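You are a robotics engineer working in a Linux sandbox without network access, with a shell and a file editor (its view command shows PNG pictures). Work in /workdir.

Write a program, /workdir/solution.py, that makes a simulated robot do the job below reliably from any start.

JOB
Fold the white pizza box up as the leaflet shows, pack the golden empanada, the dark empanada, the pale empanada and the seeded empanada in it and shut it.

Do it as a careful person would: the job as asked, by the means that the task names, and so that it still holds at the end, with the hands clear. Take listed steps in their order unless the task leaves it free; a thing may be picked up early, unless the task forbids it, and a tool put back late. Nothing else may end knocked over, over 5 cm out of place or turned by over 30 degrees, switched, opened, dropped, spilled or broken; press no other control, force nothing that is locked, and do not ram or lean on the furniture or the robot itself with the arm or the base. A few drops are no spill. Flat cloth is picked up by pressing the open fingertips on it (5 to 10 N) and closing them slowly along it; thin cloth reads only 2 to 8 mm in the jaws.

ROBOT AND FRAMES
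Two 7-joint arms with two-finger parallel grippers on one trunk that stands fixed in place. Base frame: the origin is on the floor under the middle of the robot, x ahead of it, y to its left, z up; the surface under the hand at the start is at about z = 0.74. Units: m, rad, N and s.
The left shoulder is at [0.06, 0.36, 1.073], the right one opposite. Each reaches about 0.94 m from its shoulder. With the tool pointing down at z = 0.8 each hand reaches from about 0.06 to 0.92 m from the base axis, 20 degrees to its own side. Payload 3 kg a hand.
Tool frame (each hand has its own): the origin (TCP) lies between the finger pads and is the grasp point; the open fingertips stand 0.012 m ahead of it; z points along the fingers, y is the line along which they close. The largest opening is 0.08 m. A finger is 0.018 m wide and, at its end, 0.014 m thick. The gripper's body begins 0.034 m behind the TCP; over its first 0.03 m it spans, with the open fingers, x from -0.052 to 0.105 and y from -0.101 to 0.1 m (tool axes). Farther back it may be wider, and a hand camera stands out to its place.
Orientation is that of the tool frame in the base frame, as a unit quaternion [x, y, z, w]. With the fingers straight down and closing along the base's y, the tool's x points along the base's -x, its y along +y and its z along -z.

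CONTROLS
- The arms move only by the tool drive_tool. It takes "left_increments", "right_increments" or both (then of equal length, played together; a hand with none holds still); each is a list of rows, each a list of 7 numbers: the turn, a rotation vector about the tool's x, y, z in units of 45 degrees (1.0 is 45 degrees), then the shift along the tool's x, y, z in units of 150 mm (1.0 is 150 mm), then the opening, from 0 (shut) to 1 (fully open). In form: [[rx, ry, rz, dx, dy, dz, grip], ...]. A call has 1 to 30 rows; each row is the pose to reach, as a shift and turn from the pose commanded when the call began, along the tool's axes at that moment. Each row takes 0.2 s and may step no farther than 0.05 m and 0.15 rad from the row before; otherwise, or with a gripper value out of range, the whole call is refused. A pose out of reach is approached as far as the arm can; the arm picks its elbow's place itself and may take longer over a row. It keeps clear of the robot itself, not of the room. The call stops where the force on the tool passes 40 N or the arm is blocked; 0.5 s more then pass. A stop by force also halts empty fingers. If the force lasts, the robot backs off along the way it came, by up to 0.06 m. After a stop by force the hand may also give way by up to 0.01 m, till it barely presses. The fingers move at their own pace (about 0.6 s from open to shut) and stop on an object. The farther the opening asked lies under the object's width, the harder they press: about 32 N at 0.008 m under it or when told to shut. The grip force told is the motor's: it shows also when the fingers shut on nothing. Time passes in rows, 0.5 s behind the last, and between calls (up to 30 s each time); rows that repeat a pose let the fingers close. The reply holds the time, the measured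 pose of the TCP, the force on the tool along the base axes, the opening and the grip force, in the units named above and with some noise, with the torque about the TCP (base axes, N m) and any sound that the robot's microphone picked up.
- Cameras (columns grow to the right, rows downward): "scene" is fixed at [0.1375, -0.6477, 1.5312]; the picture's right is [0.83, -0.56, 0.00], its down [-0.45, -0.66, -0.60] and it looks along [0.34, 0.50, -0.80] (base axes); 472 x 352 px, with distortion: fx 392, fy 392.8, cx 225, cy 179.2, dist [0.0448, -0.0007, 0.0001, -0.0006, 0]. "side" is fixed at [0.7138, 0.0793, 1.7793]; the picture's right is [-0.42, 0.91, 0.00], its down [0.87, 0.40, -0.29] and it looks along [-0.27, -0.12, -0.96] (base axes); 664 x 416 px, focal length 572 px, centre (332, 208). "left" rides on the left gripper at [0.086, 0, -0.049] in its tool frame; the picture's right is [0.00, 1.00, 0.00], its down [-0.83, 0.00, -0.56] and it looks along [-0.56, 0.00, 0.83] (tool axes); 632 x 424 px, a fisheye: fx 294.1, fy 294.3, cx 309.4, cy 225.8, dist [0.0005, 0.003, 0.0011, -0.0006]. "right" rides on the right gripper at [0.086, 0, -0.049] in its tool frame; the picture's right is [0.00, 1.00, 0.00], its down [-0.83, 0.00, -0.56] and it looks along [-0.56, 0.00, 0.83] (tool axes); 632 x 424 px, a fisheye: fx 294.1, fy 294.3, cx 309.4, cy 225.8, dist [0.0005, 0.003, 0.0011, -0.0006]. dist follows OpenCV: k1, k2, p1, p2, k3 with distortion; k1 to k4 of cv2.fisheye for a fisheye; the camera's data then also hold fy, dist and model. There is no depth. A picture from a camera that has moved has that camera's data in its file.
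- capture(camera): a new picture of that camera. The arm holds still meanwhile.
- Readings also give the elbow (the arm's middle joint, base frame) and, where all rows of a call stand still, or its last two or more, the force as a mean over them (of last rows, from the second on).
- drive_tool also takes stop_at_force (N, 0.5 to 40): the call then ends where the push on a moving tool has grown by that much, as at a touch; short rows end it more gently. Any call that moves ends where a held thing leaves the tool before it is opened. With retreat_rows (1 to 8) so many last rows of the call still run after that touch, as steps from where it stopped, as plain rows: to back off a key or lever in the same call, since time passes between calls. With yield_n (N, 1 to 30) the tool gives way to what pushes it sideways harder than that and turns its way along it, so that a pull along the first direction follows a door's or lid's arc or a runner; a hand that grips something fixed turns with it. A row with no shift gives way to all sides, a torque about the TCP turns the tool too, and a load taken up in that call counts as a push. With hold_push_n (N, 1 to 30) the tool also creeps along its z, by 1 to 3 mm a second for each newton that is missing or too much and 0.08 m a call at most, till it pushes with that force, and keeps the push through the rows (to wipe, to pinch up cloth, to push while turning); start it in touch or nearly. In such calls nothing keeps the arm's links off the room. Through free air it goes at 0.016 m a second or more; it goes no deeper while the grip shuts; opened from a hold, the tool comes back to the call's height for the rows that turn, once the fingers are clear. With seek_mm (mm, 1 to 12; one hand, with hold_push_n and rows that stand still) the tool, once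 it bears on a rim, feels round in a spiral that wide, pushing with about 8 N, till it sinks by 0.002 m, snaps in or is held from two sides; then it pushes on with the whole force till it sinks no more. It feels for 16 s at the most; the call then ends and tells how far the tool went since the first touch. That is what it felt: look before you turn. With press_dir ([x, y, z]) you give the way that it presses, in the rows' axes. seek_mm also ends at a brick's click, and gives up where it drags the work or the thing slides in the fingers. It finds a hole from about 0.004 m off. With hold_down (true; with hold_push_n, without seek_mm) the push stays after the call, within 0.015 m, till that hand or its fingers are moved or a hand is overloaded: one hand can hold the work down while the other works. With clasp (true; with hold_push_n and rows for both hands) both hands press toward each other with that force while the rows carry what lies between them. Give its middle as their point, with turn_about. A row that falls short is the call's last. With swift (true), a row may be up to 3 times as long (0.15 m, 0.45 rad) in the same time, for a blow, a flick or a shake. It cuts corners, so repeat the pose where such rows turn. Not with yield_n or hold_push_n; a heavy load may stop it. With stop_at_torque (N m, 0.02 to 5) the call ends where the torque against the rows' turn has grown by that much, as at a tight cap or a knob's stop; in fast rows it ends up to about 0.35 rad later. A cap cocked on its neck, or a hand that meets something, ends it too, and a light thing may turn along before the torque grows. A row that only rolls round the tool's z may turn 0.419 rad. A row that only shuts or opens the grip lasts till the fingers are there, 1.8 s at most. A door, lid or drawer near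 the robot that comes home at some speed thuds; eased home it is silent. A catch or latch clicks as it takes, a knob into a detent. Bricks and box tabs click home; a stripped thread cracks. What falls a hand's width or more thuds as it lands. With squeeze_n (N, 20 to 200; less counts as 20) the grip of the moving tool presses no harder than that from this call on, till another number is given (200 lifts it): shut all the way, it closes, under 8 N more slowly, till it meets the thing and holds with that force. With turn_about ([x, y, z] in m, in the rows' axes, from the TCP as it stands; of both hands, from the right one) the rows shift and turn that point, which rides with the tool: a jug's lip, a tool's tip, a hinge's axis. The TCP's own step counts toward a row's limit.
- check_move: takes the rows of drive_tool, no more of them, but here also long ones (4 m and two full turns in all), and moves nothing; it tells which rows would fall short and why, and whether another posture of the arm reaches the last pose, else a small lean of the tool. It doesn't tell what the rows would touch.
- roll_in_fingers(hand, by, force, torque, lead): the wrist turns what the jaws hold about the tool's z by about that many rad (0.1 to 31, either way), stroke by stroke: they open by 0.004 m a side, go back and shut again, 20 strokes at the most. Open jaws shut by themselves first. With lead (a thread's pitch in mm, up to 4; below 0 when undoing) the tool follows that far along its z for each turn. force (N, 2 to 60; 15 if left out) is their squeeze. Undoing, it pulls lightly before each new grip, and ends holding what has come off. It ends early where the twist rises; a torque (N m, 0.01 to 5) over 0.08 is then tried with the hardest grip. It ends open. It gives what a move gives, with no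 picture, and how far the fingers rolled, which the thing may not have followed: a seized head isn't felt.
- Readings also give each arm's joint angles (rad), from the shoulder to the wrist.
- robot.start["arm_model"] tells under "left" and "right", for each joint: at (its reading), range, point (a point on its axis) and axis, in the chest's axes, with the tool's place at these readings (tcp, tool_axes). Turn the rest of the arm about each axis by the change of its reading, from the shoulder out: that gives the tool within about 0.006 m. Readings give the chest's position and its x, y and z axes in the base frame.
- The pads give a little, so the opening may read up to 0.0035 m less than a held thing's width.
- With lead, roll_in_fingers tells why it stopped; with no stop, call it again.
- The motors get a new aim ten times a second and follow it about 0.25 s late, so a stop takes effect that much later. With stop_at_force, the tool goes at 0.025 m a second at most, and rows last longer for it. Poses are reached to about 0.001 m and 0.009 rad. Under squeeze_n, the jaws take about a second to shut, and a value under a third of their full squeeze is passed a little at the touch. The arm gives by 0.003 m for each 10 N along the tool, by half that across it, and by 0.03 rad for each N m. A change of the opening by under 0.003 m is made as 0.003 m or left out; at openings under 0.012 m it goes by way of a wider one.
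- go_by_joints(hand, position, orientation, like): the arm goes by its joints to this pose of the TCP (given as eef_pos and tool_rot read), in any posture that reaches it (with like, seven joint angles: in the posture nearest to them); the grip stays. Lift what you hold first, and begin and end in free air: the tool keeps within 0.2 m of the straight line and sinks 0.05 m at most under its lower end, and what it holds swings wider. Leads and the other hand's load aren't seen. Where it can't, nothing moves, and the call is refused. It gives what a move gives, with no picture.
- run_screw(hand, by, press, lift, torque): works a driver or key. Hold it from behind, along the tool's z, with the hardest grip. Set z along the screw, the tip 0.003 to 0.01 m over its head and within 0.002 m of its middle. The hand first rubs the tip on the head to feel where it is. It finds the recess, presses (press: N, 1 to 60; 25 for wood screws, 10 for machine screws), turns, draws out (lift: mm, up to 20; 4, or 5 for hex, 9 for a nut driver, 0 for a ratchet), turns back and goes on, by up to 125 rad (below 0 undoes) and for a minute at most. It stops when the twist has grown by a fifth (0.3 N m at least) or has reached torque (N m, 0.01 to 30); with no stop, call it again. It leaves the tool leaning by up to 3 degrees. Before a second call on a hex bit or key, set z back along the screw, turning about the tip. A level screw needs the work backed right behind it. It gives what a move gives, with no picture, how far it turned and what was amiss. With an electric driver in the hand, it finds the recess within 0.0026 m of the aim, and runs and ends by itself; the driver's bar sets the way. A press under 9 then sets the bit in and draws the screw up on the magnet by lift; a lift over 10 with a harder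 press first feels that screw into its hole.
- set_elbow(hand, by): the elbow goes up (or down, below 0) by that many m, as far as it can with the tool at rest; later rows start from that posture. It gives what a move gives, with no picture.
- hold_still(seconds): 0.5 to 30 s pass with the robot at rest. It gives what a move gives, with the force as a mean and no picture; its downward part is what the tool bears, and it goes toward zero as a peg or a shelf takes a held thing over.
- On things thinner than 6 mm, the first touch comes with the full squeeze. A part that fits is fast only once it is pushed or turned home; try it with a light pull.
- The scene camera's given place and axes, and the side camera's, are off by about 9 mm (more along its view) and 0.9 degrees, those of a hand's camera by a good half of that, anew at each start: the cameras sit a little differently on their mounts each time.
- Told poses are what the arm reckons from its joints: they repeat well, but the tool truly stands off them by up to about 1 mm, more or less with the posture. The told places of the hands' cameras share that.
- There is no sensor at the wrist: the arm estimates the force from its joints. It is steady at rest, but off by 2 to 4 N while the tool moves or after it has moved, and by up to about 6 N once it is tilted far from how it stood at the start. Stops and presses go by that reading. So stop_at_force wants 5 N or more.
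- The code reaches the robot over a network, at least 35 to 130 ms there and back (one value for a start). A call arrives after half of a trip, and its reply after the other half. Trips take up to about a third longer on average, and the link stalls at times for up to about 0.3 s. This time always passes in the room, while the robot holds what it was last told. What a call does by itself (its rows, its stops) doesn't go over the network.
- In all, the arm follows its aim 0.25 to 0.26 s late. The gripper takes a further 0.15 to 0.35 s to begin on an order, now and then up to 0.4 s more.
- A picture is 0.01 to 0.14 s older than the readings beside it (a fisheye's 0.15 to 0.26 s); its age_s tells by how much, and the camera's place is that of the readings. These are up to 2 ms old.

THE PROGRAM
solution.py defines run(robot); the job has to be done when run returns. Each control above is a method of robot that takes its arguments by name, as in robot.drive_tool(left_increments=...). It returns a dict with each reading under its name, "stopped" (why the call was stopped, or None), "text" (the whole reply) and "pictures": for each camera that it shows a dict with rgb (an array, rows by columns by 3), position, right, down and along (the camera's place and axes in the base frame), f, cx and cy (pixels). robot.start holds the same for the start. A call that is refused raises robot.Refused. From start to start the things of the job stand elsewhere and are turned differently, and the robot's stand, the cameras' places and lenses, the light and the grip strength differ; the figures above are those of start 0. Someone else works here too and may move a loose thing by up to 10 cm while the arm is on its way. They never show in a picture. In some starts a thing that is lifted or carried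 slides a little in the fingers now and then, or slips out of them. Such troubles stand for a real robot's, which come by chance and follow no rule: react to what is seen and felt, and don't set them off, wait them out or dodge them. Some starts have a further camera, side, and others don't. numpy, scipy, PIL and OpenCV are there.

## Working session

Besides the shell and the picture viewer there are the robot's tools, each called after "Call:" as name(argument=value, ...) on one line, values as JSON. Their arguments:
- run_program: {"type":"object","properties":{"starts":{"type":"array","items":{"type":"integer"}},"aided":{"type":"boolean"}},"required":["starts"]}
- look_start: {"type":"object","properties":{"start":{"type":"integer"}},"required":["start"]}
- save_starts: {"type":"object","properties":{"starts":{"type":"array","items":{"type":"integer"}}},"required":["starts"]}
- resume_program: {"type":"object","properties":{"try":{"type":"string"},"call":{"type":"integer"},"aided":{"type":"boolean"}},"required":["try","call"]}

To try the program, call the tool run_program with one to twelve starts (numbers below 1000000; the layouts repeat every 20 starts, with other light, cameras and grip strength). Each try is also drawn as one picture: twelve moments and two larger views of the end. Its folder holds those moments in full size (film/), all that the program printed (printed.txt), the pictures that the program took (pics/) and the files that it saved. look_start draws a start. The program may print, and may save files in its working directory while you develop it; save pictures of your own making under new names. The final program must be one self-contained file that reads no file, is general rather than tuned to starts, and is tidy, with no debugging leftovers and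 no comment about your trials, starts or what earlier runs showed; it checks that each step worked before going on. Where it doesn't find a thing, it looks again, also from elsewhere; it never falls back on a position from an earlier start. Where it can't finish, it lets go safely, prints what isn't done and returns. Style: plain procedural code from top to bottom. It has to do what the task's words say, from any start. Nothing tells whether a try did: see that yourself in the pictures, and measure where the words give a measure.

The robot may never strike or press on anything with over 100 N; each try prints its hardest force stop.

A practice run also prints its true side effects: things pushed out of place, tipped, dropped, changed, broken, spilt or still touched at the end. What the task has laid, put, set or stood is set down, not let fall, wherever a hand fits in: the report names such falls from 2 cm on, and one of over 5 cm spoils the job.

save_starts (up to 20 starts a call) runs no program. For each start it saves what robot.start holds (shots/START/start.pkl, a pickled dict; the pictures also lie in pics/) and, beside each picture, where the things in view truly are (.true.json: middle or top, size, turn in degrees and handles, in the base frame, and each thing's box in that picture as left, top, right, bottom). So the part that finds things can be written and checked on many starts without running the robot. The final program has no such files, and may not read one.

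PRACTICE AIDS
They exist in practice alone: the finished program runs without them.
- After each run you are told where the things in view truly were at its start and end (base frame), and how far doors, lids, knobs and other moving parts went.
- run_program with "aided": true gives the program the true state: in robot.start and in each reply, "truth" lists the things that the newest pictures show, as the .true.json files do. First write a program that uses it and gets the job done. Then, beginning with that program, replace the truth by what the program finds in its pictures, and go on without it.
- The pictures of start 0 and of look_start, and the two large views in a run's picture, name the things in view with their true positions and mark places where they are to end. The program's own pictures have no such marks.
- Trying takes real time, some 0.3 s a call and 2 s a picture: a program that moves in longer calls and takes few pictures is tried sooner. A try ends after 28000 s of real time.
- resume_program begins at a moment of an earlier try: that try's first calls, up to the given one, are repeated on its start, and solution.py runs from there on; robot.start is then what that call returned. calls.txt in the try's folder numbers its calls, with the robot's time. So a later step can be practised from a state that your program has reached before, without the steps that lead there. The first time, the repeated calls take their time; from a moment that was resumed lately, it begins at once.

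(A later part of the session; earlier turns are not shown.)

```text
truly, parts that move: white pizza box wall top turns from 90 (shut) to 0 (open) degrees: -0 at the start, -0 to 97.9 on the way, 80.5 at the end; white pizza box inner wall turns from 90 (shut) to 0 (open) degrees: -0 at the start, -0 to 108.5 on the way, 98.6 at the end; white pizza box front wall turns from 90 (shut) to 0 (open) degrees: -0 at the start, -0 to 90.7 on the way, 89.5 at the end; white pizza box left front ear turns from 90 (shut) to 0 (open) degrees: -0 at the start, -28.5 to 141.9 on the way, 89.6 at the end; white pizza box left side turns from 90 (shut) to 0 (open) degrees: 0 at the start, 0 to 147 on the way, 89.6 at the end; white pizza box right front ear turns from 90 (shut) to 0 (open) degrees: -0 at the start, -28.7 to 142.3 on the way, 89.6 at the end; white pizza box right side turns from 90 (shut) to 0 (open) degrees: 0 at the start, 0 to 147 on the way, 89.9 at the end; white pizza box left back ear turns from 90 (shut) to 0 (open) degrees: 0 at the start, -28.4 to 148.3 on the way, 89.5 at the end
the box may have moved

start 143: the program ran to its end; ended at 1177 s after 621 calls; force stops 0; side effects: none; picture: runs/082_start143/film.png
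truly, at the start (base frame, m): white pizza box middle [0.532, -0.13, 0.741], turned 156.0 degrees; golden empanada middle [0.696, 0.368, 0.767], turned -41.0 degrees; white pizza box inside top [0.532, -0.132, 0.743], turned 156.0 degrees; dark empanada middle [0.65, 0.303, 0.767], turned -34.0 degrees; pale empanada middle [0.793, 0.294, 0.767], turned -32.0 degrees; seeded empanada middle [0.744, 0.231, 0.767], turned -39.0 degrees; white pizza box left side middle [0.648, -0.183, 0.741], turned to 0.0 degrees (shut 90.0, open 0.0); white pizza box back wall middle [0.484, -0.237, 0.741], turned to -0.0 degrees (shut 90.0, open 0.0); white pizza box left back ear middle [0.6, -0.289, 0.741], turned to 0.0 degrees (shut 90.0, open 0.0); serving board middle [0.718, 0.297, 0.747], turned -127.0 degrees; white pizza box front wall middle [0.581, -0.023, 0.741], turned to -0.0 degrees (shut 90.0, open 0.0); leaflet middle [0.846, -0.231, 0.873], turned -89.0 degrees; white pizza box left front ear middle [0.697, -0.075, 0.741], turned to -0.0 degrees (shut 90.0, open 0.0); white pizza box right side middle [0.417, -0.078, 0.741], turned to 0.0 degrees (shut 90.0, open 0.0); white pizza box wall top middle [0.593, 0.003, 0.741], turned to -0.0 degrees (shut 90.0, open 0.0); white pizza box right back ear middle [0.369, -0.184, 0.741], turned to 0.0 degrees (shut 90.0, open 0.0)
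truly, at the end (base frame, m): white pizza box middle [0.503, -0.081, 0.741], turned -176.0 degrees; golden empanada middle [0.555, -0.114, 0.756], turned -175.0 degrees; white pizza box inside top [0.503, -0.082, 0.743], turned -176.0 degrees; dark empanada middle [0.46, -0.12, 0.756], turned 4.0 degrees; pale empanada middle [0.551, -0.046, 0.756], turned -174.0 degrees; seeded empanada middle [0.457, -0.051, 0.756], turned 3.0 degrees; white pizza box lid middle [0.503, -0.088, 0.789], turned to 94.5 degrees (shut 90.0, open 0.0); white pizza box wall top middle [0.497, 0.008, 0.793], turned to 81.0 degrees (shut 90.0, open 0.0); white pizza box right lid wing middle [0.406, -0.092, 0.769], turned to 91.1 degrees (shut 90.0, open 0.0); white pizza box right side middle [0.401, -0.087, 0.767], turned to 90.0 degrees (shut 90.0, open 0.0); white pizza box right front ear middle [0.425, 0.003, 0.767], turned to 89.6 degrees (shut 90.0, open 0.0); white pizza box inner wall middle [0.497, 0.004, 0.768], turned to 98.1 degrees (shut 90.0, open 0.0); white pizza box right back ear middle [0.436, -0.174, 0.767], turned to 89.5 degrees (shut 90.0, open 0.0); white pizza box lid flap middle [0.497, -0.001, 0.765], turned to 85.3 degrees (shut 90.0, open 0.0); white pizza box front wall middle [0.496, 0.011, 0.767], turned to 89.5 degrees (shut 90.0, open 0.0); white pizza box back wall middle [0.509, -0.173, 0.767], turned to 87.7 degrees (shut 90.0, open 0.0)
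truly, parts that move: white pizza box left side turns from 90 (shut) to 0 (open) degrees: 0 at the start, 0 to 147.9 on the way, 89.6 at the end; white pizza box back wall turns from 90 (shut) to 0 (open) degrees: -0 at the start, -0.3 to 90.5 on the way, 87.7 at the end; white pizza box left back ear turns from 90 (shut) to 0 (open) degrees: 0 at the start, -32.3 to 147.2 on the way, 89.7 at the end; white pizza box front wall turns from 90 (shut) to 0 (open) degrees: -0 at the start, -0 to 90.5 on the way, 89.5 at the end; white pizza box left front ear turns from 90 (shut) to 0 (open) degrees: -0 at the start, -32.4 to 143.1 on the way, 89.6 at the end; white pizza box right side turns from 90 (shut) to 0 (open) degrees: 0 at the start, 0 to 147.2 on the way, 90 at the end; white pizza box wall top turns from 90 (shut) to 0 (open) degrees: -0 at the start, -0.1 to 97.7 on the way, 81 at the end; white pizza box right back ear turns from 90 (shut) to 0 (open) degrees: 0 at the start, -29.4 to 148.1 on the way, 89.5 at the end

start 144: the program ran to its end; ended at 1301 s after 686 calls; force stops 0; side effects: none; picture: runs/082_start144/film.png
truly, at the start (base frame, m): white pizza box middle [0.442, 0.016, 0.741], turned -167.0 degrees; golden empanada middle [0.386, 0.367, 0.767], turned 69.0 degrees; white pizza box inside top [0.442, 0.015, 0.743], turned -167.0 degrees; dark empanada middle [0.463, 0.345, 0.767], turned 76.0 degrees; pale empanada middle [0.423, 0.483, 0.767], turned 78.0 degrees; seeded empanada middle [0.499, 0.458, 0.767], turned 71.0 degrees; leaflet middle [0.812, -0.123, 0.873], turned -91.0 degrees; white pizza box left back ear middle [0.592, -0.07, 0.741], turned to 0.0 degrees (shut 90.0, open 0.0); white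 pizza box left side middle [0.566, 0.044, 0.741], turned to 0.0 degrees (shut 90.0, open 0.0); serving board middle [0.445, 0.411, 0.747], turned -17.0 degrees; white pizza box left front ear middle [0.54, 0.159, 0.741], turned to -0.0 degrees (shut 90.0, open 0.0); white pizza box left lid wing middle [0.607, -0.185, 0.741], turned to 0.0 degrees (shut 90.0, open 0.0); white pizza box back wall middle [0.468, -0.098, 0.741], turned to -0.0 degrees (shut 90.0, open 0.0); white pizza box lid middle [0.492, -0.208, 0.741], turned to 0.0 degrees (shut 90.0, open 0.0); white pizza box front wall middle [0.416, 0.131, 0.741], turned to -0.0 degrees (shut 90.0, open 0.0); white pizza box wall top middle [0.41, 0.159, 0.741], turned to -0.0 degrees (shut 90.0, open 0.0)
truly, at the end (base frame, m): white pizza box middle [0.5, -0.083, 0.741], turned -176.0 degrees; golden empanada middle [0.546, -0.118, 0.756], turned -179.0 degrees; white pizza box inside top [0.5, -0.085, 0.743], turned -176.0 degrees; dark empanada middle [0.46, -0.124, 0.756], turned 3.0 degrees; pale empanada middle [0.543, -0.05, 0.756], turned -174.0 degrees; seeded empanada middle [0.458, -0.056, 0.756], turned -1.0 degrees; serving board middle [0.445, 0.411, 0.747], turned -17.0 degrees; white pizza box lid middle [0.501, -0.09, 0.789], turned to 94.5 degrees (shut 90.0, open 0.0); white pizza box wall top middle [0.494, 0.005, 0.793], turned to 81.2 degrees (shut 90.0, open 0.0); white pizza box right lid wing middle [0.404, -0.094, 0.769], turned to 91.4 degrees (shut 90.0, open 0.0); white pizza box right side middle [0.399, -0.09, 0.767], turned to 90.1 degrees (shut 90.0, open 0.0); white pizza box right back ear middle [0.434, -0.176, 0.767], turned to 89.5 degrees (shut 90.0, open 0.0);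 white pizza box right front ear middle [0.422, 0.0, 0.767], turned to 89.6 degrees (shut 90.0, open 0.0); white pizza box inner wall middle [0.494, 0.001, 0.768], turned to 97.9 degrees (shut 90.0, open 0.0); white pizza box lid flap middle [0.495, -0.003, 0.765], turned to 85.3 degrees (shut 90.0, open 0.0); white pizza box front wall middle [0.494, 0.009, 0.767], turned to 89.5 degrees (shut 90.0, open 0.0)
truly, parts that move: white pizza box left back ear turns from 90 (shut) to 0 (open) degrees: 0 at the start, -38.5 to 146.4 on the way, 89.7 at the end; white pizza box left side turns from 90 (shut) to 0 (open) degrees: 0 at the start, 0 to 149.3 on the way, 89.6 at the end; white pizza box left front ear turns from 90 (shut) to 0 (open) degrees: -0 at the start, -38.5 to 145.8 on the way, 89.6 at the end; white pizza box left lid wing turns from 90 (shut) to 0 (open) degrees: 0 at the start, 0 to 157.4 on the way, 89.9 at the end; white pizza box back wall turns from 90 (shut) to 0 (open) degrees: -0 at the start, -0.6 to 90.5 on the way, 87.7 at the end; white pizza box lid turns from 90 (shut) to 0 (open) degrees: 0 at the start, -1.5 to 94.5 on the way, 94.5 at the end; white pizza box front wall turns from 90 (shut) to 0 (open) degrees: -0 at the start, -0 to 90.6 on the way, 89.5 at the end; white pizza box wall top turns from 90 (shut) to 0 (open) degrees: -0 at the start, -0.2 to 97.7 on the way, 81.2 at the end
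the empanada is no longer there

start 145: the program ran to its end; ended at 1461 s after 809 calls; force stops 0; side effects: none; picture: runs/082_start145/film.png
truly, at the start (base frame, m): white pizza box middle [0.459, -0.329, 0.741], turned 15.0 degrees; golden empanada middle [0.533, 0.225, 0.767], turned 49.0 degrees; white pizza box inside top [0.458, -0.327, 0.743], turned 15.0 degrees; dark empanada middle [0.598, 0.179, 0.767], turned 56.0 degrees; pale empanada middle [0.607, 0.322, 0.767], turned 58.0 degrees; seeded empanada middle [0.67, 0.273, 0.767], turned 51.0 degrees; white pizza box right side middle [0.581, -0.295, 0.741], turned to 0.0 degrees (shut 90.0, open 0.0); white pizza box right back ear middle [0.55, -0.183, 0.741], turned to 0.0 degrees (shut 90.0, open 0.0); white pizza box back wall middle [0.428, -0.216, 0.741], turned to -0.0 degrees (shut 90.0, open 0.0); white pizza box right front ear middle [0.612, -0.409, 0.741], turned to -0.0 degrees (shut 90.0, open 0.0); white pizza box front wall middle [0.49, -0.442, 0.741], turned to -0.0 degrees (shut 90.0, open 0.0); serving board middle [0.603, 0.247, 0.747], turned -37.0 degrees; white pizza box right lid wing middle [0.51, -0.074, 0.741], turned to 0.0 degrees (shut 90.0, open 0.0); white pizza box wall top middle [0.497, -0.47, 0.741], turned to -0.0 degrees (shut 90.0, open 0.0); white pizza box lid middle [0.398, -0.108, 0.741], turned to 0.0 degrees (shut 90.0, open 0.0); white pizza box left side middle [0.336, -0.362, 0.741], turned to 0.0 degrees (shut 90.0, open 0.0)
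truly, at the end (base frame, m): white pizza box middle [0.504, -0.082, 0.741], turned -176.0 degrees; golden empanada middle [0.552, -0.117, 0.756], turned -178.0 degrees; white pizza box inside top [0.504, -0.084, 0.743], turned -176.0 degrees; dark empanada middle [0.457, -0.123, 0.756], turned 4.0 degrees; pale empanada middle [0.549, -0.049, 0.756], turned -175.0 degrees; seeded empanada middle [0.453, -0.054, 0.756], turned 3.0 degrees; white pizza box lid middle [0.504, -0.089, 0.79], turned to 93.9 degrees (shut 90.0, open 0.0); white pizza box wall top middle [0.498, 0.006, 0.793], turned to 82.0 degrees (shut 90.0, open 0.0); white pizza box right lid wing middle [0.407, -0.092, 0.77], turned to 90.7 degrees (shut 90.0, open 0.0); white pizza box right side middle [0.402, -0.089, 0.767], turned to 89.6 degrees (shut 90.0, open 0.0); white pizza box right back ear middle [0.436, -0.175, 0.767], turned to 89.5 degrees (shut 90.0, open 0.0); white pizza box inner wall middle [0.498, 0.002, 0.768], turned to 97.1 degrees (shut 90.0, open 0.0); white pizza box lid flap middle [0.499, -0.002, 0.767], turned to 85.9 degrees (shut 90.0, open 0.0); white pizza box front wall middle [0.498, 0.009, 0.767], turned to 89.5 degrees (shut 90.0, open 0.0); white pizza box back wall middle [0.509, -0.175, 0.767], turned to 87.6 degrees (shut 90.0, open 0.0); serving board middle [0.603, 0.247, 0.747], turned -37.0 degrees
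truly, parts that move: white pizza box right side turns from 90 (shut) to 0 (open) degrees: 0 at the start, 0 to 146.7 on the way, 89.6 at the end; white pizza box right back ear turns from 90 (shut) to 0 (open) degrees: 0 at the start, -27.9 to 148.1 on the way, 89.5 at the end; white pizza box back wall turns from 90 (shut) to 0 (open) degrees: -0 at the start, -0.7 to 90.5 on the way, 87.6 at the end; white pizza box right front ear turns from 90 (shut) to 0 (open) degrees: -0 at the start, -27.9 to 143 on the way, 89.6 at the end; white pizza box front wall turns from 90 (shut) to 0 (open) degrees: -0 at the start, -0 to 90.6 on the way, 89.5 at the end; white pizza box right lid wing turns from 90 (shut) to 0 (open) degrees: 0 at the start, 0 to 153.3 on the way, 90.7 at the end; white pizza box wall top turns from 90 (shut) to 0 (open) degrees: -0 at the start, -0 to 98.3 on the way, 82 at the end; white pizza box lid turns from 90 (shut) to 0 (open) degrees: 0 at the start, -1.6 to 93.9 on the way, 93.9 at the end
the empanada has slipped out
the box may have moved

start 146: the program ran to its end; ended at 1316 s after 693 calls; force stops 1, the hardest at 40 N; side effects: none; picture: runs/082_start146/film.png
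truly, at the start (base frame, m): white pizza box middle [0.429, -0.177, 0.741], turned 170.0 degrees; golden empanada middle [0.42, 0.296, 0.767], turned -25.0 degrees; white pizza box inside top [0.428, -0.178, 0.743], turned 170.0 degrees; dark empanada middle [0.393, 0.221, 0.767], turned -18.0 degrees; pale empanada middle [0.533, 0.252, 0.767], turned -16.0 degrees; seeded empanada middle [0.503, 0.178, 0.767], turned -23.0 degrees; leaflet middle [0.812, -0.162, 0.873], turned -104.0 degrees; white pizza box left side middle [0.554, -0.2, 0.741], turned to 0.0 degrees (shut 90.0, open 0.0); white pizza box left front ear middle [0.575, -0.084, 0.741], turned to -0.0 degrees (shut 90.0, open 0.0); white pizza box left back ear middle [0.532, -0.315, 0.741], turned to 0.0 degrees (shut 90.0, open 0.0); serving board middle [0.461, 0.234, 0.747], turned -111.0 degrees; white pizza box front wall middle [0.45, -0.061, 0.741], turned to -0.0 degrees (shut 90.0, open 0.0); white pizza box wall top middle [0.455, -0.033, 0.741], turned to -0.0 degrees (shut 90.0, open 0.0); white pizza box inner wall middle [0.461, -0.005, 0.741], turned to -0.0 degrees (shut 90.0, open 0.0); white pizza box back wall middle [0.407, -0.292, 0.741], turned to -0.0 degrees (shut 90.0, open 0.0); white pizza box left lid wing middle [0.501, -0.427, 0.741], turned to 0.0 degrees (shut 90.0, open 0.0)
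truly, at the end (base frame, m): white pizza box middle [0.492, -0.07, 0.741], turned -175.0 degrees; golden empanada middle [0.541, -0.105, 0.756], turned -180.0 degrees; white pizza box inside top [0.492, -0.072, 0.743], turned -175.0 degrees; dark empanada middle [0.448, -0.112, 0.756], turned 6.0 degrees; pale empanada middle [0.536, -0.036, 0.756], turned -175.0 degrees; seeded empanada middle [0.446, -0.044, 0.756], turned 2.0 degrees; serving board middle [0.461, 0.234, 0.747], turned -111.0 degrees; white pizza box lid middle [0.493, -0.077, 0.789], turned to 93.8 degrees (shut 90.0, open 0.0); white pizza box wall top middle [0.485, 0.018, 0.793], turned to 81.3 degrees (shut 90.0, open 0.0); white pizza box right lid wing middle [0.396, -0.082, 0.769], turned to 90.8 degrees (shut 90.0, open 0.0); white pizza box right side middle [0.391, -0.079, 0.767], turned to 89.8 degrees (shut 90.0, open 0.0); white pizza box right back ear middle [0.427, -0.165, 0.767], turned to 89.5 degrees (shut 90.0, open 0.0); white pizza box right front ear middle [0.413, 0.012, 0.767], turned to 89.6 degrees (shut 90.0, open 0.0); white pizza box inner wall middle [0.485, 0.014, 0.768], turned to 97.8 degrees (shut 90.0, open 0.0); white pizza box back wall middle [0.5, -0.162, 0.767], turned to 88.4 degrees (shut 90.0, open 0.0); white pizza box lid flap middle [0.486, 0.01, 0.765], turned to 86.1 degrees (shut 90.0, open 0.0)
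truly, parts that move: white pizza box left side turns from 90 (shut) to 0 (open) degrees: 0 at the start, 0 to 147.7 on the way, 89.6 at the end; white pizza box left front ear turns from 90 (shut) to 0 (open) degrees: -0 at the start, -31.6 to 142 on the way, 89.6 at the end; white pizza box left back ear turns from 90 (shut) to 0 (open) degrees: 0 at the start, -31.5 to 149.7 on the way, 89.5 at the end; white pizza box front wall turns from 90 (shut) to 0 (open) degrees: -0 at the start, -0.7 to 90.8 on the way, 89.5 at the end; white pizza box wall top turns from 90 (shut) to 0 (open) degrees: -0 at the start, -0 to 97.8 on the way, 81.3 at the end; white pizza box inner wall turns from 90 (shut) to 0 (open) degrees: -0 at the start, -0 to 108.8 on the way, 97.8 at the end; white pizza box back wall turns from 90 (shut) to 0 (open) degrees: -0 at the start, -0.5 to 90.5 on the way, 88.4 at the end; white pizza box left lid wing turns from 90 (shut) to 0 (open) degrees: 0 at the start, 0 to 156 on the way, 90.1 at the end
a move of the left hand has stopped in row 15 (right hand): the force on the tool passed its limit at 40 N (the readings are from after the stop); the commanded pose is now the measured one
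the box may have moved

start 147: the program ran to its end; ended at 1222 s after 659 calls; force stops 1, the hardest at 40 N; side effects: none; picture: runs/082_start147/film.png
truly, at the start (base frame, m): white pizza box middle [0.409, -0.141, 0.741], turned -172.0 degrees; golden empanada middle [0.391, 0.314, 0.767], turned -25.0 degrees; white pizza box inside top [0.409, -0.143, 0.743], turned -172.0 degrees; dark empanada middle [0.364, 0.239, 0.767], turned -18.0 degrees; pale empanada middle [0.504, 0.27, 0.767], turned -16.0 degrees; seeded empanada middle [0.474, 0.196, 0.767], turned -23.0 degrees; leaflet middle [0.79, -0.022, 0.873], turned -83.0 degrees; white pizza box left side middle [0.534, -0.123, 0.741], turned to 0.0 degrees (shut 90.0, open 0.0); white pizza box left back ear middle [0.551, -0.238, 0.741], turned to 0.0 degrees (shut 90.0, open 0.0); serving board middle [0.431, 0.252, 0.747], turned -111.0 degrees; white pizza box left front ear middle [0.518, -0.007, 0.741], turned to -0.0 degrees (shut 90.0, open 0.0); white pizza box left lid wing middle [0.557, -0.355, 0.741], turned to 0.0 degrees (shut 90.0, open 0.0); white pizza box back wall middle [0.425, -0.257, 0.741], turned to -0.0 degrees (shut 90.0, open 0.0); white pizza box front wall middle [0.392, -0.025, 0.741], turned to -0.0 degrees (shut 90.0, open 0.0); white pizza box lid middle [0.441, -0.368, 0.741], turned to 0.0 degrees (shut 90.0, open 0.0); white pizza box wall top middle [0.388, 0.004, 0.741], turned to -0.0 degrees (shut 90.0, open 0.0)
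truly, at the end (base frame, m): white pizza box middle [0.503, -0.081, 0.741], turned -176.0 degrees; golden empanada middle [0.551, -0.115, 0.756], turned -175.0 degrees; white pizza box inside top [0.503, -0.083, 0.743], turned -176.0 degrees; dark empanada middle [0.461, -0.121, 0.756], turned 4.0 degrees; pale empanada middle [0.548, -0.047, 0.756], turned -173.0 degrees; seeded empanada middle [0.457, -0.051, 0.756], turned 3.0 degrees; serving board middle [0.431, 0.252, 0.747], turned -111.0 degrees; white pizza box lid middle [0.504, -0.088, 0.789], turned to 94.3 degrees (shut 90.0, open 0.0); white pizza box wall top middle [0.498, 0.007, 0.793], turned to 80.5 degrees (shut 90.0, open 0.0); white pizza box right lid wing middle [0.408, -0.091, 0.769], turned to 92.2 degrees (shut 90.0, open 0.0); white pizza box right side middle [0.402, -0.087, 0.767], turned to 89.8 degrees (shut 90.0, open 0.0); white pizza box right front ear middle [0.426, 0.003, 0.767], turned to 89.6 degrees (shut 90.0, open 0.0); white pizza box right back ear middle [0.436, -0.174, 0.767], turned to 89.5 degrees (shut 90.0, open 0.0); white pizza box inner wall middle [0.498, 0.004, 0.769], turned to 98.6 degrees (shut 90.0, open 0.0); white pizza box lid flap middle [0.498, -0.001, 0.765], turned to 85.6 degrees (shut 90.0, open 0.0); white pizza box front wall middle [0.498, 0.011, 0.767], turned to 89.5 degrees (shut 90.0, open 0.0)
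truly, parts that move: white pizza box left side turns from 90 (shut) to 0 (open) degrees: 0 at the start, 0 to 146.8 on the way, 89.6 at the end; white pizza box left back ear turns from 90 (shut) to 0 (open) degrees: 0 at the start, -27.9 to 147 on the way, 89.5 at the end; white pizza box left front ear turns from 90 (shut) to 0 (open) degrees: -0 at the start, -27.9 to 145.9 on the way, 89.6 at the end; white pizza box left lid wing turns from 90 (shut) to 0 (open) degrees: 0 at the start, 0 to 156.5 on the way, 90 at the end; white pizza box back wall turns from 90 (shut) to 0 (open) degrees: -0 at the start, -1.5 to 90.5 on the way, 87.9 at the end; white pizza box front wall turns from 90 (shut) to 0 (open) degrees: -0 at the start, -0 to 90.6 on the way, 89.5 at the end; white pizza box lid turns from 90 (shut) to 0 (open) degrees: 0 at the start, -1.4 to 94.3 on the way, 94.3 at the end; white pizza box wall top turns from 90 (shut) to 0 (open) degrees: -0 at the start, -0.1 to 97.7 on the way, 80.5 at the end
the finger is stopped short of the edge

start 148: the program ran to its end; ended at 1246 s after 679 calls; force stops 0; side effects: none; picture: runs/082_start148/film.png
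truly, at the start (base frame, m): white pizza box middle [0.622, 0.034, 0.741], turned 173.0 degrees; golden empanada middle [0.635, 0.464, 0.767], turned -92.0 degrees; white pizza box inside top [0.622, 0.033, 0.743], turned 173.0 degrees; dark empanada middle [0.555, 0.46, 0.767], turned -85.0 degrees; pale empanada middle [0.638, 0.343, 0.767], turned -83.0 degrees; seeded empanada middle [0.558, 0.342, 0.767], turned -90.0 degrees; white pizza box front wall middle [0.636, 0.151, 0.741], turned to -0.0 degrees (shut 90.0, open 0.0); white pizza box back wall middle [0.608, -0.082, 0.741], turned to -0.0 degrees (shut 90.0, open 0.0); white pizza box right side middle [0.496, 0.049, 0.741], turned to 0.0 degrees (shut 90.0, open 0.0); serving board middle [0.594, 0.403, 0.747], turned -178.0 degrees; white pizza box left side middle [0.749, 0.019, 0.741], turned to 0.0 degrees (shut 90.0, open 0.0); white pizza box wall top middle [0.64, 0.18, 0.741], turned to -0.0 degrees (shut 90.0, open 0.0); white pizza box right front ear middle [0.51, 0.166, 0.741], turned to -0.0 degrees (shut 90.0, open 0.0); white pizza box right back ear middle [0.482, -0.066, 0.741], turned to 0.0 degrees (shut 90.0, open 0.0); white pizza box inner wall middle [0.643, 0.208, 0.741], turned to -0.0 degrees (shut 90.0, open 0.0); white pizza box left front ear middle [0.762, 0.136, 0.741], turned to -0.0 degrees (shut 90.0, open 0.0)
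truly, at the end (base frame, m): white pizza box middle [0.504, -0.086, 0.741], turned -176.0 degrees; golden empanada middle [0.552, -0.121, 0.756], turned -179.0 degrees; white pizza box inside top [0.504, -0.088, 0.743], turned -176.0 degrees; dark empanada middle [0.459, -0.127, 0.756], turned 7.0 degrees; pale empanada middle [0.549, -0.053, 0.756], turned -178.0 degrees; seeded empanada middle [0.457, -0.059, 0.756], turned 3.0 degrees; white pizza box lid middle [0.504, -0.093, 0.789], turned to 94.2 degrees (shut 90.0, open 0.0); white pizza box wall top middle [0.498, 0.002, 0.793], turned to 80.4 degrees (shut 90.0, open 0.0); white pizza box right lid wing middle [0.407, -0.097, 0.769], turned to 90.1 degrees (shut 90.0, open 0.0); white pizza box right side middle [0.402, -0.093, 0.767], turned to 89.8 degrees (shut 90.0, open 0.0); white pizza box right front ear middle [0.425, -0.003, 0.767], turned to 89.6 degrees (shut 90.0, open 0.0); serving board middle [0.594, 0.403, 0.747], turned -178.0 degrees; white pizza box inner wall middle [0.498, -0.002, 0.769], turned to 98.7 degrees (shut 90.0, open 0.0); white pizza box lid flap middle [0.498, -0.006, 0.765], turned to 85.6 degrees (shut 90.0, open 0.0); white pizza box front wall middle [0.497, 0.005, 0.767], turned to 89.5 degrees (shut 90.0, open 0.0); white pizza box back wall middle [0.51, -0.179, 0.767], turned to 88.0 degrees (shut 90.0, open 0.0)
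truly, parts that move: white pizza box front wall turns from 90 (shut) to 0 (open) degrees: -0 at the start, -0 to 90.9 on the way, 89.5 at the end; white pizza box back wall turns from 90 (shut) to 0 (open) degrees: -0 at the start, -0.8 to 90.5 on the way, 88 at the end; white pizza box right side turns from 90 (shut) to 0 (open) degrees: 0 at the start, 0 to 146.6 on the way, 89.8 at the end; white pizza box left side turns from 90 (shut) to 0 (open) degrees: 0 at the start, 0 to 146.8 on the way, 89.6 at the end; white pizza box wall top turns from 90 (shut) to 0 (open) degrees: -0 at the start, -0 to 97.6 on the way, 80.4 at the end; white pizza box right front ear turns from 90 (shut) to 0 (open) degrees: -0 at the start, -27.9 to 141.2 on the way, 89.6 at the end; white pizza box right back ear turns from 90 (shut) to 0 (open) degrees: 0 at the start, -27.9 to 148.5 on the way, 89.5 at the end; white pizza box inner wall turns from 90 (shut) to 0 (open) degrees: -0 at the start, -0 to 108.9 on the way, 98.7 at the end
the box may have moved

start 149: the program ran to its end; ended at 1240 s after 683 calls; force stops 0; side effects: none; picture: runs/082_start149/film.png
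truly, at the start (base frame, m): white pizza box middle [0.634, -0.238, 0.742], turned 162.0 degrees; golden empanada middle [0.71, 0.08, 0.767], turned 179.0 degrees; white pizza box inside top [0.634, -0.239, 0.743], turned 162.0 degrees; dark empanada middle [0.704, 0.16, 0.767], turned -174.0 degrees; pale empanada middle [0.589, 0.075, 0.767], turned -172.0 degrees; seeded empanada middle [0.586, 0.155, 0.767], turned -179.0 degrees; serving board middle [0.648, 0.12, 0.747], turned 93.0 degrees; white pizza box right back ear middle [0.478, -0.311, 0.742], turned to 0.0 degrees (shut 90.0, open 0.0); white pizza box right side middle [0.513, -0.199, 0.742], turned to -0.0 degrees (shut 90.0, open 0.0); white pizza box back wall middle [0.599, -0.35, 0.742], turned to -0.0 degrees (shut 90.0, open 0.0); white pizza box right lid wing middle [0.452, -0.424, 0.742], turned to 0.0 degrees (shut 90.0, open 0.0); white pizza box lid middle [0.565, -0.456, 0.741], turned to 0.0 degrees (shut 90.0, open 0.0); white pizza box right front ear middle [0.549, -0.087, 0.742], turned to -0.0 degrees (shut 90.0, open 0.0); white pizza box left back ear middle [0.72, -0.388, 0.742], turned to 0.0 degrees (shut 90.0, open 0.0); white pizza box front wall middle [0.67, -0.126, 0.742], turned to -0.0 degrees (shut 90.0, open 0.0); white pizza box lid flap middle [0.532, -0.559, 0.741], turned to 0.0 degrees (shut 90.0, open 0.0)
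truly, at the end (base frame, m): white pizza box middle [0.503, -0.082, 0.741], turned -176.0 degrees; golden empanada middle [0.551, -0.116, 0.756], turned -174.0 degrees; white pizza box inside top [0.503, -0.083, 0.743], turned -176.0 degrees; dark empanada middle [0.46, -0.122, 0.756], turned 2.0 degrees; pale empanada middle [0.545, -0.046, 0.756], turned -176.0 degrees; seeded empanada middle [0.456, -0.053, 0.756], turned 2.0 degrees; white pizza box lid middle [0.503, -0.089, 0.789], turned to 94.5 degrees (shut 90.0, open 0.0); white pizza box wall top middle [0.497, 0.007, 0.793], turned to 80.0 degrees (shut 90.0, open 0.0); white pizza box right lid wing middle [0.406, -0.093, 0.769], turned to 90.5 degrees (shut 90.0, open 0.0); white pizza box right side middle [0.401, -0.089, 0.767], turned to 89.8 degrees (shut 90.0, open 0.0); white pizza box right front ear middle [0.425, 0.002, 0.767], turned to 89.6 degrees (shut 90.0, open 0.0); white pizza box inner wall middle [0.497, 0.003, 0.769], turned to 99.1 degrees (shut 90.0, open 0.0); white pizza box lid flap middle [0.497, -0.002, 0.765], turned to 85.3 degrees (shut 90.0, open 0.0); white pizza box front wall middle [0.496, 0.01, 0.767], turned to 89.5 degrees (shut 90.0, open 0.0); white pizza box back wall middle [0.509, -0.174, 0.767], turned to 87.7 degrees (shut 90.0, open 0.0); white pizza box left lid wing middle [0.6, -0.08, 0.769], turned to 89.8 degrees (shut 90.0, open 0.0)
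truly, parts that move: white pizza box right back ear turns from 90 (shut) to 0 (open) degrees: 0 at the start, -35.1 to 146.7 on the way, 89.5 at the end; white pizza box right side turns from 90 (shut) to 0 (open) degrees: -0 at the start, -0 to 148.4 on the way, 89.8 at the end; white pizza box back wall turns from 90 (shut) to 0 (open) degrees: -0 at the start, -0.3 to 90.5 on the way, 87.7 at the end; white pizza box right lid wing turns from 90 (shut) to 0 (open) degrees: 0 at the start, 0 to 152.9 on the way, 90.5 at the end; white pizza box lid turns from 90 (shut) to 0 (open) degrees: 0 at the start, -1.5 to 94.5 on the way, 94.5 at the end; white pizza box right front ear turns from 90 (shut) to 0 (open) degrees: -0 at the start, -35.1 to 142.5 on the way, 89.6 at the end; white pizza box left back ear turns from 90 (shut) to 0 (open) degrees: 0 at the start, -27.9 to 148.4 on the way, 89.5 at the end; white pizza box front wall turns from 90 (shut) to 0 (open) degrees: -0 at the start, -0 to 90.7 on the way, 89.5 at the end
the box may have moved

start 150: the program ran to its end; ended at 1288 s after 692 calls; force stops 0; side effects: none; picture: runs/082_start150/film.png
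truly, at the start (base frame, m): white pizza box middle [0.563, -0.309, 0.741], turned 153.0 degrees; golden empanada middle [0.558, 0.167, 0.767], turned 12.0 degrees; white pizza box inside top [0.562, -0.31, 0.743], turned 153.0 degrees; dark empanada middle [0.582, 0.09, 0.767], turned 19.0 degrees; pale empanada middle [0.676, 0.199, 0.767], turned 21.0 degrees; seeded empanada middle [0.696, 0.121, 0.767], turned 14.0 degrees; white pizza box right side middle [0.45, -0.25, 0.741], turned to 0.0 degrees (shut 90.0, open 0.0); serving board middle [0.628, 0.141, 0.747], turned -74.0 degrees; white pizza box right front ear middle [0.504, -0.146, 0.741], turned to -0.0 degrees (shut 90.0, open 0.0); white pizza box front wall middle [0.617, -0.205, 0.741], turned to -0.0 degrees (shut 90.0, open 0.0); white pizza box wall top middle [0.63, -0.179, 0.741], turned to -0.0 degrees (shut 90.0, open 0.0); white pizza box right back ear middle [0.396, -0.354, 0.741], turned to 0.0 degrees (shut 90.0, open 0.0); white pizza box inner wall middle [0.643, -0.154, 0.741], turned to -0.0 degrees (shut 90.0, open 0.0); white pizza box back wall middle [0.508, -0.413, 0.741], turned to -0.0 degrees (shut 90.0, open 0.0); white pizza box left side middle [0.675, -0.367, 0.741], turned to 0.0 degrees (shut 90.0, open 0.0); white pizza box left front ear middle [0.729, -0.263, 0.741], turned to -0.0 degrees (shut 90.0, open 0.0)
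truly, at the end (base frame, m): white pizza box middle [0.503, -0.093, 0.741], turned -175.0 degrees; golden empanada middle [0.558, -0.126, 0.756], turned -172.0 degrees; white pizza box inside top [0.504, -0.095, 0.743], turned -175.0 degrees; dark empanada middle [0.463, -0.133, 0.756], turned 4.0 degrees; pale empanada middle [0.548, -0.059, 0.756], turned -172.0 degrees; seeded empanada middle [0.456, -0.065, 0.756], turned 3.0 degrees; white pizza box lid middle [0.504, -0.1, 0.789], turned to 94.5 degrees (shut 90.0, open 0.0); white pizza box wall top middle [0.496, -0.005, 0.793], turned to 81.2 degrees (shut 90.0, open 0.0); white pizza box right lid wing middle [0.408, -0.105, 0.769], turned to 91.1 degrees (shut 90.0, open 0.0); white pizza box right side middle [0.402, -0.101, 0.767], turned to 90.3 degrees (shut 90.0, open 0.0); white pizza box right front ear middle [0.424, -0.011, 0.767], turned to 89.6 degrees (shut 90.0, open 0.0); white pizza box right back ear middle [0.438, -0.187, 0.767], turned to 89.5 degrees (shut 90.0, open 0.0); white pizza box inner wall middle [0.497, -0.009, 0.768], turned to 97.9 degrees (shut 90.0, open 0.0); white pizza box lid flap middle [0.497, -0.013, 0.765], turned to 85.3 degrees (shut 90.0, open 0.0); white pizza box front wall middle [0.496, -0.001, 0.767], turned to 89.5 degrees (shut 90.0, open 0.0); white pizza box back wall middle [0.511, -0.185, 0.767], turned to 87.7 degrees (shut 90.0, open 0.0)
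truly, parts that move: white pizza box right side turns from 90 (shut) to 0 (open) degrees: 0 at the start, 0 to 146.8 on the way, 90.3 at the end; white pizza box right front ear turns from 90 (shut) to 0 (open) degrees: -0 at the start, -27.9 to 142.8 on the way, 89.6 at the end; white pizza box front wall turns from 90 (shut) to 0 (open) degrees: -0 at the start, -0 to 90.8 on the way, 89.5 at the end; white pizza box wall top turns from 90 (shut) to 0 (open) degrees: -0 at the start, -0 to 98.1 on the way, 81.2 at the end; white pizza box right back ear turns from 90 (shut) to 0 (open) degrees: 0 at the start, -27.9 to 146.6 on the way, 89.5 at the end; white pizza box inner wall turns from 90 (shut) to 0 (open) degrees: -0 at the start, -0 to 108.4 on the way, 97.9 at the end; white pizza box back wall turns from 90 (shut) to 0 (open) degrees: -0 at the start, -0.4 to 90.5 on the way, 87.7 at the end; white pizza box left side turns from 90 (shut) to 0 (open) degrees: 0 at the start, 0 to 148.2 on the way, 89.6 at the end
the empanada has slipped out
the empanada is no longer there

start 151: the program ran to its end; ended at 1229 s after 675 calls; force stops 0; side effects: none; picture: runs/082_start151/film.png
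truly, at the start (base frame, m): white pizza box middle [0.493, -0.208, 0.741], turned 148.0 degrees; golden empanada middle [0.558, 0.062, 0.767], turned 128.0 degrees; white pizza box inside top [0.492, -0.209, 0.743], turned 148.0 degrees; dark empanada middle [0.616, 0.117, 0.767], turned 135.0 degrees; pale empanada middle [0.477, 0.152, 0.767], turned 137.0 degrees; seeded empanada middle [0.537, 0.205, 0.767], turned 130.0 degrees; white pizza box left front ear middle [0.663, -0.175, 0.741], turned to -0.0 degrees (shut 90.0, open 0.0); leaflet middle [0.871, -0.171, 0.873], turned -95.0 degrees; white pizza box front wall middle [0.555, -0.108, 0.741], turned to -0.0 degrees (shut 90.0, open 0.0); white pizza box left side middle [0.601, -0.275, 0.741], turned to 0.0 degrees (shut 90.0, open 0.0); white pizza box wall top middle [0.57, -0.084, 0.741], turned to -0.0 degrees (shut 90.0, open 0.0); white pizza box inner wall middle [0.585, -0.06, 0.741], turned to -0.0 degrees (shut 90.0, open 0.0); serving board middle [0.55, 0.135, 0.747], turned 42.0 degrees; white pizza box left back ear middle [0.539, -0.374, 0.741], turned to 0.0 degrees (shut 90.0, open 0.0); white pizza box right front ear middle [0.447, -0.041, 0.741], turned to -0.0 degrees (shut 90.0, open 0.0); white pizza box back wall middle [0.431, -0.308, 0.741], turned to -0.0 degrees (shut 90.0, open 0.0)
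truly, at the end (base frame, m): white pizza box middle [0.519, -0.135, 0.741], turned -178.0 degrees; golden empanada middle [0.562, -0.171, 0.756], turned 175.0 degrees; white pizza box inside top [0.519, -0.136, 0.743], turned -178.0 degrees; dark empanada middle [0.475, -0.173, 0.756], turned 2.0 degrees; pale empanada middle [0.562, -0.103, 0.756], turned 180.0 degrees; seeded empanada middle [0.475, -0.105, 0.756], turned -1.0 degrees; white pizza box lid middle [0.519, -0.142, 0.789], turned to 94.4 degrees (shut 90.0, open 0.0); white pizza box wall top middle [0.516, -0.046, 0.793], turned to 80.6 degrees (shut 90.0, open 0.0); white pizza box right lid wing middle [0.422, -0.142, 0.769], turned to 90.5 degrees (shut 90.0, open 0.0); white pizza box right side middle [0.417, -0.138, 0.767], turned to 89.6 degrees (shut 90.0, open 0.0); white pizza box right front ear middle [0.444, -0.049, 0.767], turned to 89.6 degrees (shut 90.0, open 0.0); white pizza box right back ear middle [0.448, -0.225, 0.767], turned to 89.5 degrees (shut 90.0, open 0.0); white pizza box inner wall middle [0.516, -0.05, 0.769], turned to 98.5 degrees (shut 90.0, open 0.0); white pizza box lid flap middle [0.516, -0.054, 0.765], turned to 85.4 degrees (shut 90.0, open 0.0); white pizza box front wall middle [0.516, -0.043, 0.767], turned to 89.5 degrees (shut 90.0, open 0.0); white pizza box back wall middle [0.522, -0.227, 0.767], turned to 87.7 degrees (shut 90.0, open 0.0)
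truly, parts that move: white pizza box left front ear turns from 90 (shut) to 0 (open) degrees: -0 at the start, -31.1 to 141.6 on the way, 89.6 at the end; white pizza box front wall turns from 90 (shut) to 0 (open) degrees: -0 at the start, -0.1 to 90.8 on the way, 89.5 at the end; white pizza box left side turns from 90 (shut) to 0 (open) degrees: 0 at the start, 0 to 147.6 on the way, 89.6 at the end; white pizza box wall top turns from 90 (shut) to 0 (open) degrees: -0 at the start, -0 to 97.6 on the way, 80.6 at the end; white pizza box inner wall turns from 90 (shut) to 0 (open) degrees: -0 at the start, -0 to 108.7 on the way, 98.5 at the end; white pizza box left back ear turns from 90 (shut) to 0 (open) degrees: 0 at the start, -31.1 to 149.4 on the way, 89.5 at the end; white pizza box right front ear turns from 90 (shut) to 0 (open) degrees: -0 at the start, -27.9 to 142.6 on the way, 89.6 at the end; white pizza box back wall turns from 90 (shut) to 0 (open) degrees: -0 at the start, -0.6 to 90.5 on the way, 87.7 at the end
the box may have moved
```

```bash
cd /workdir && cmp solution.py v/solution_082.py && echo "solution.py = v/solution_082.py"; for d in runs/082_start*; do echo "== $d"; cut -c1-150 $d/printed.txt; done; ls runs/082_start145 runs/082_start145/film
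```

```text
solution.py = v/solution_082.py
== runs/082_start140
== runs/082_start141
a move of the left hand has stopped in row 23 (right hand): the force on the tool passed its limit at 40 N (the readings are from after the stop); the
== runs/082_start142
the box may have moved
== runs/082_start143
== runs/082_start144
the empanada is no longer there
== runs/082_start145
the empanada has slipped out
the box may have moved
== runs/082_start146
a move of the left hand has stopped in row 15 (right hand): the force on the tool passed its limit at 40 N (the readings are from after the stop); the
the box may have moved
== runs/082_start147
the finger is stopped short of the edge
== runs/082_start148
the box may have moved
== runs/082_start149
the box may have moved
== runs/082_start150
the empanada has slipped out
the empanada is no longer there
== runs/082_start151
the box may have moved
runs/082_start145:
calls.txt
film
film.png
pics
printed.txt
solution.py

runs/082_start145/film:
00_0s.png
01_47s.png
02_89s.png
03_152s.png
04_245s.png
05_343s.png
06_526s.png
07_684s.png
08_846s.png
09_1045s.png
10_1224s.png
11_1461s.png
```

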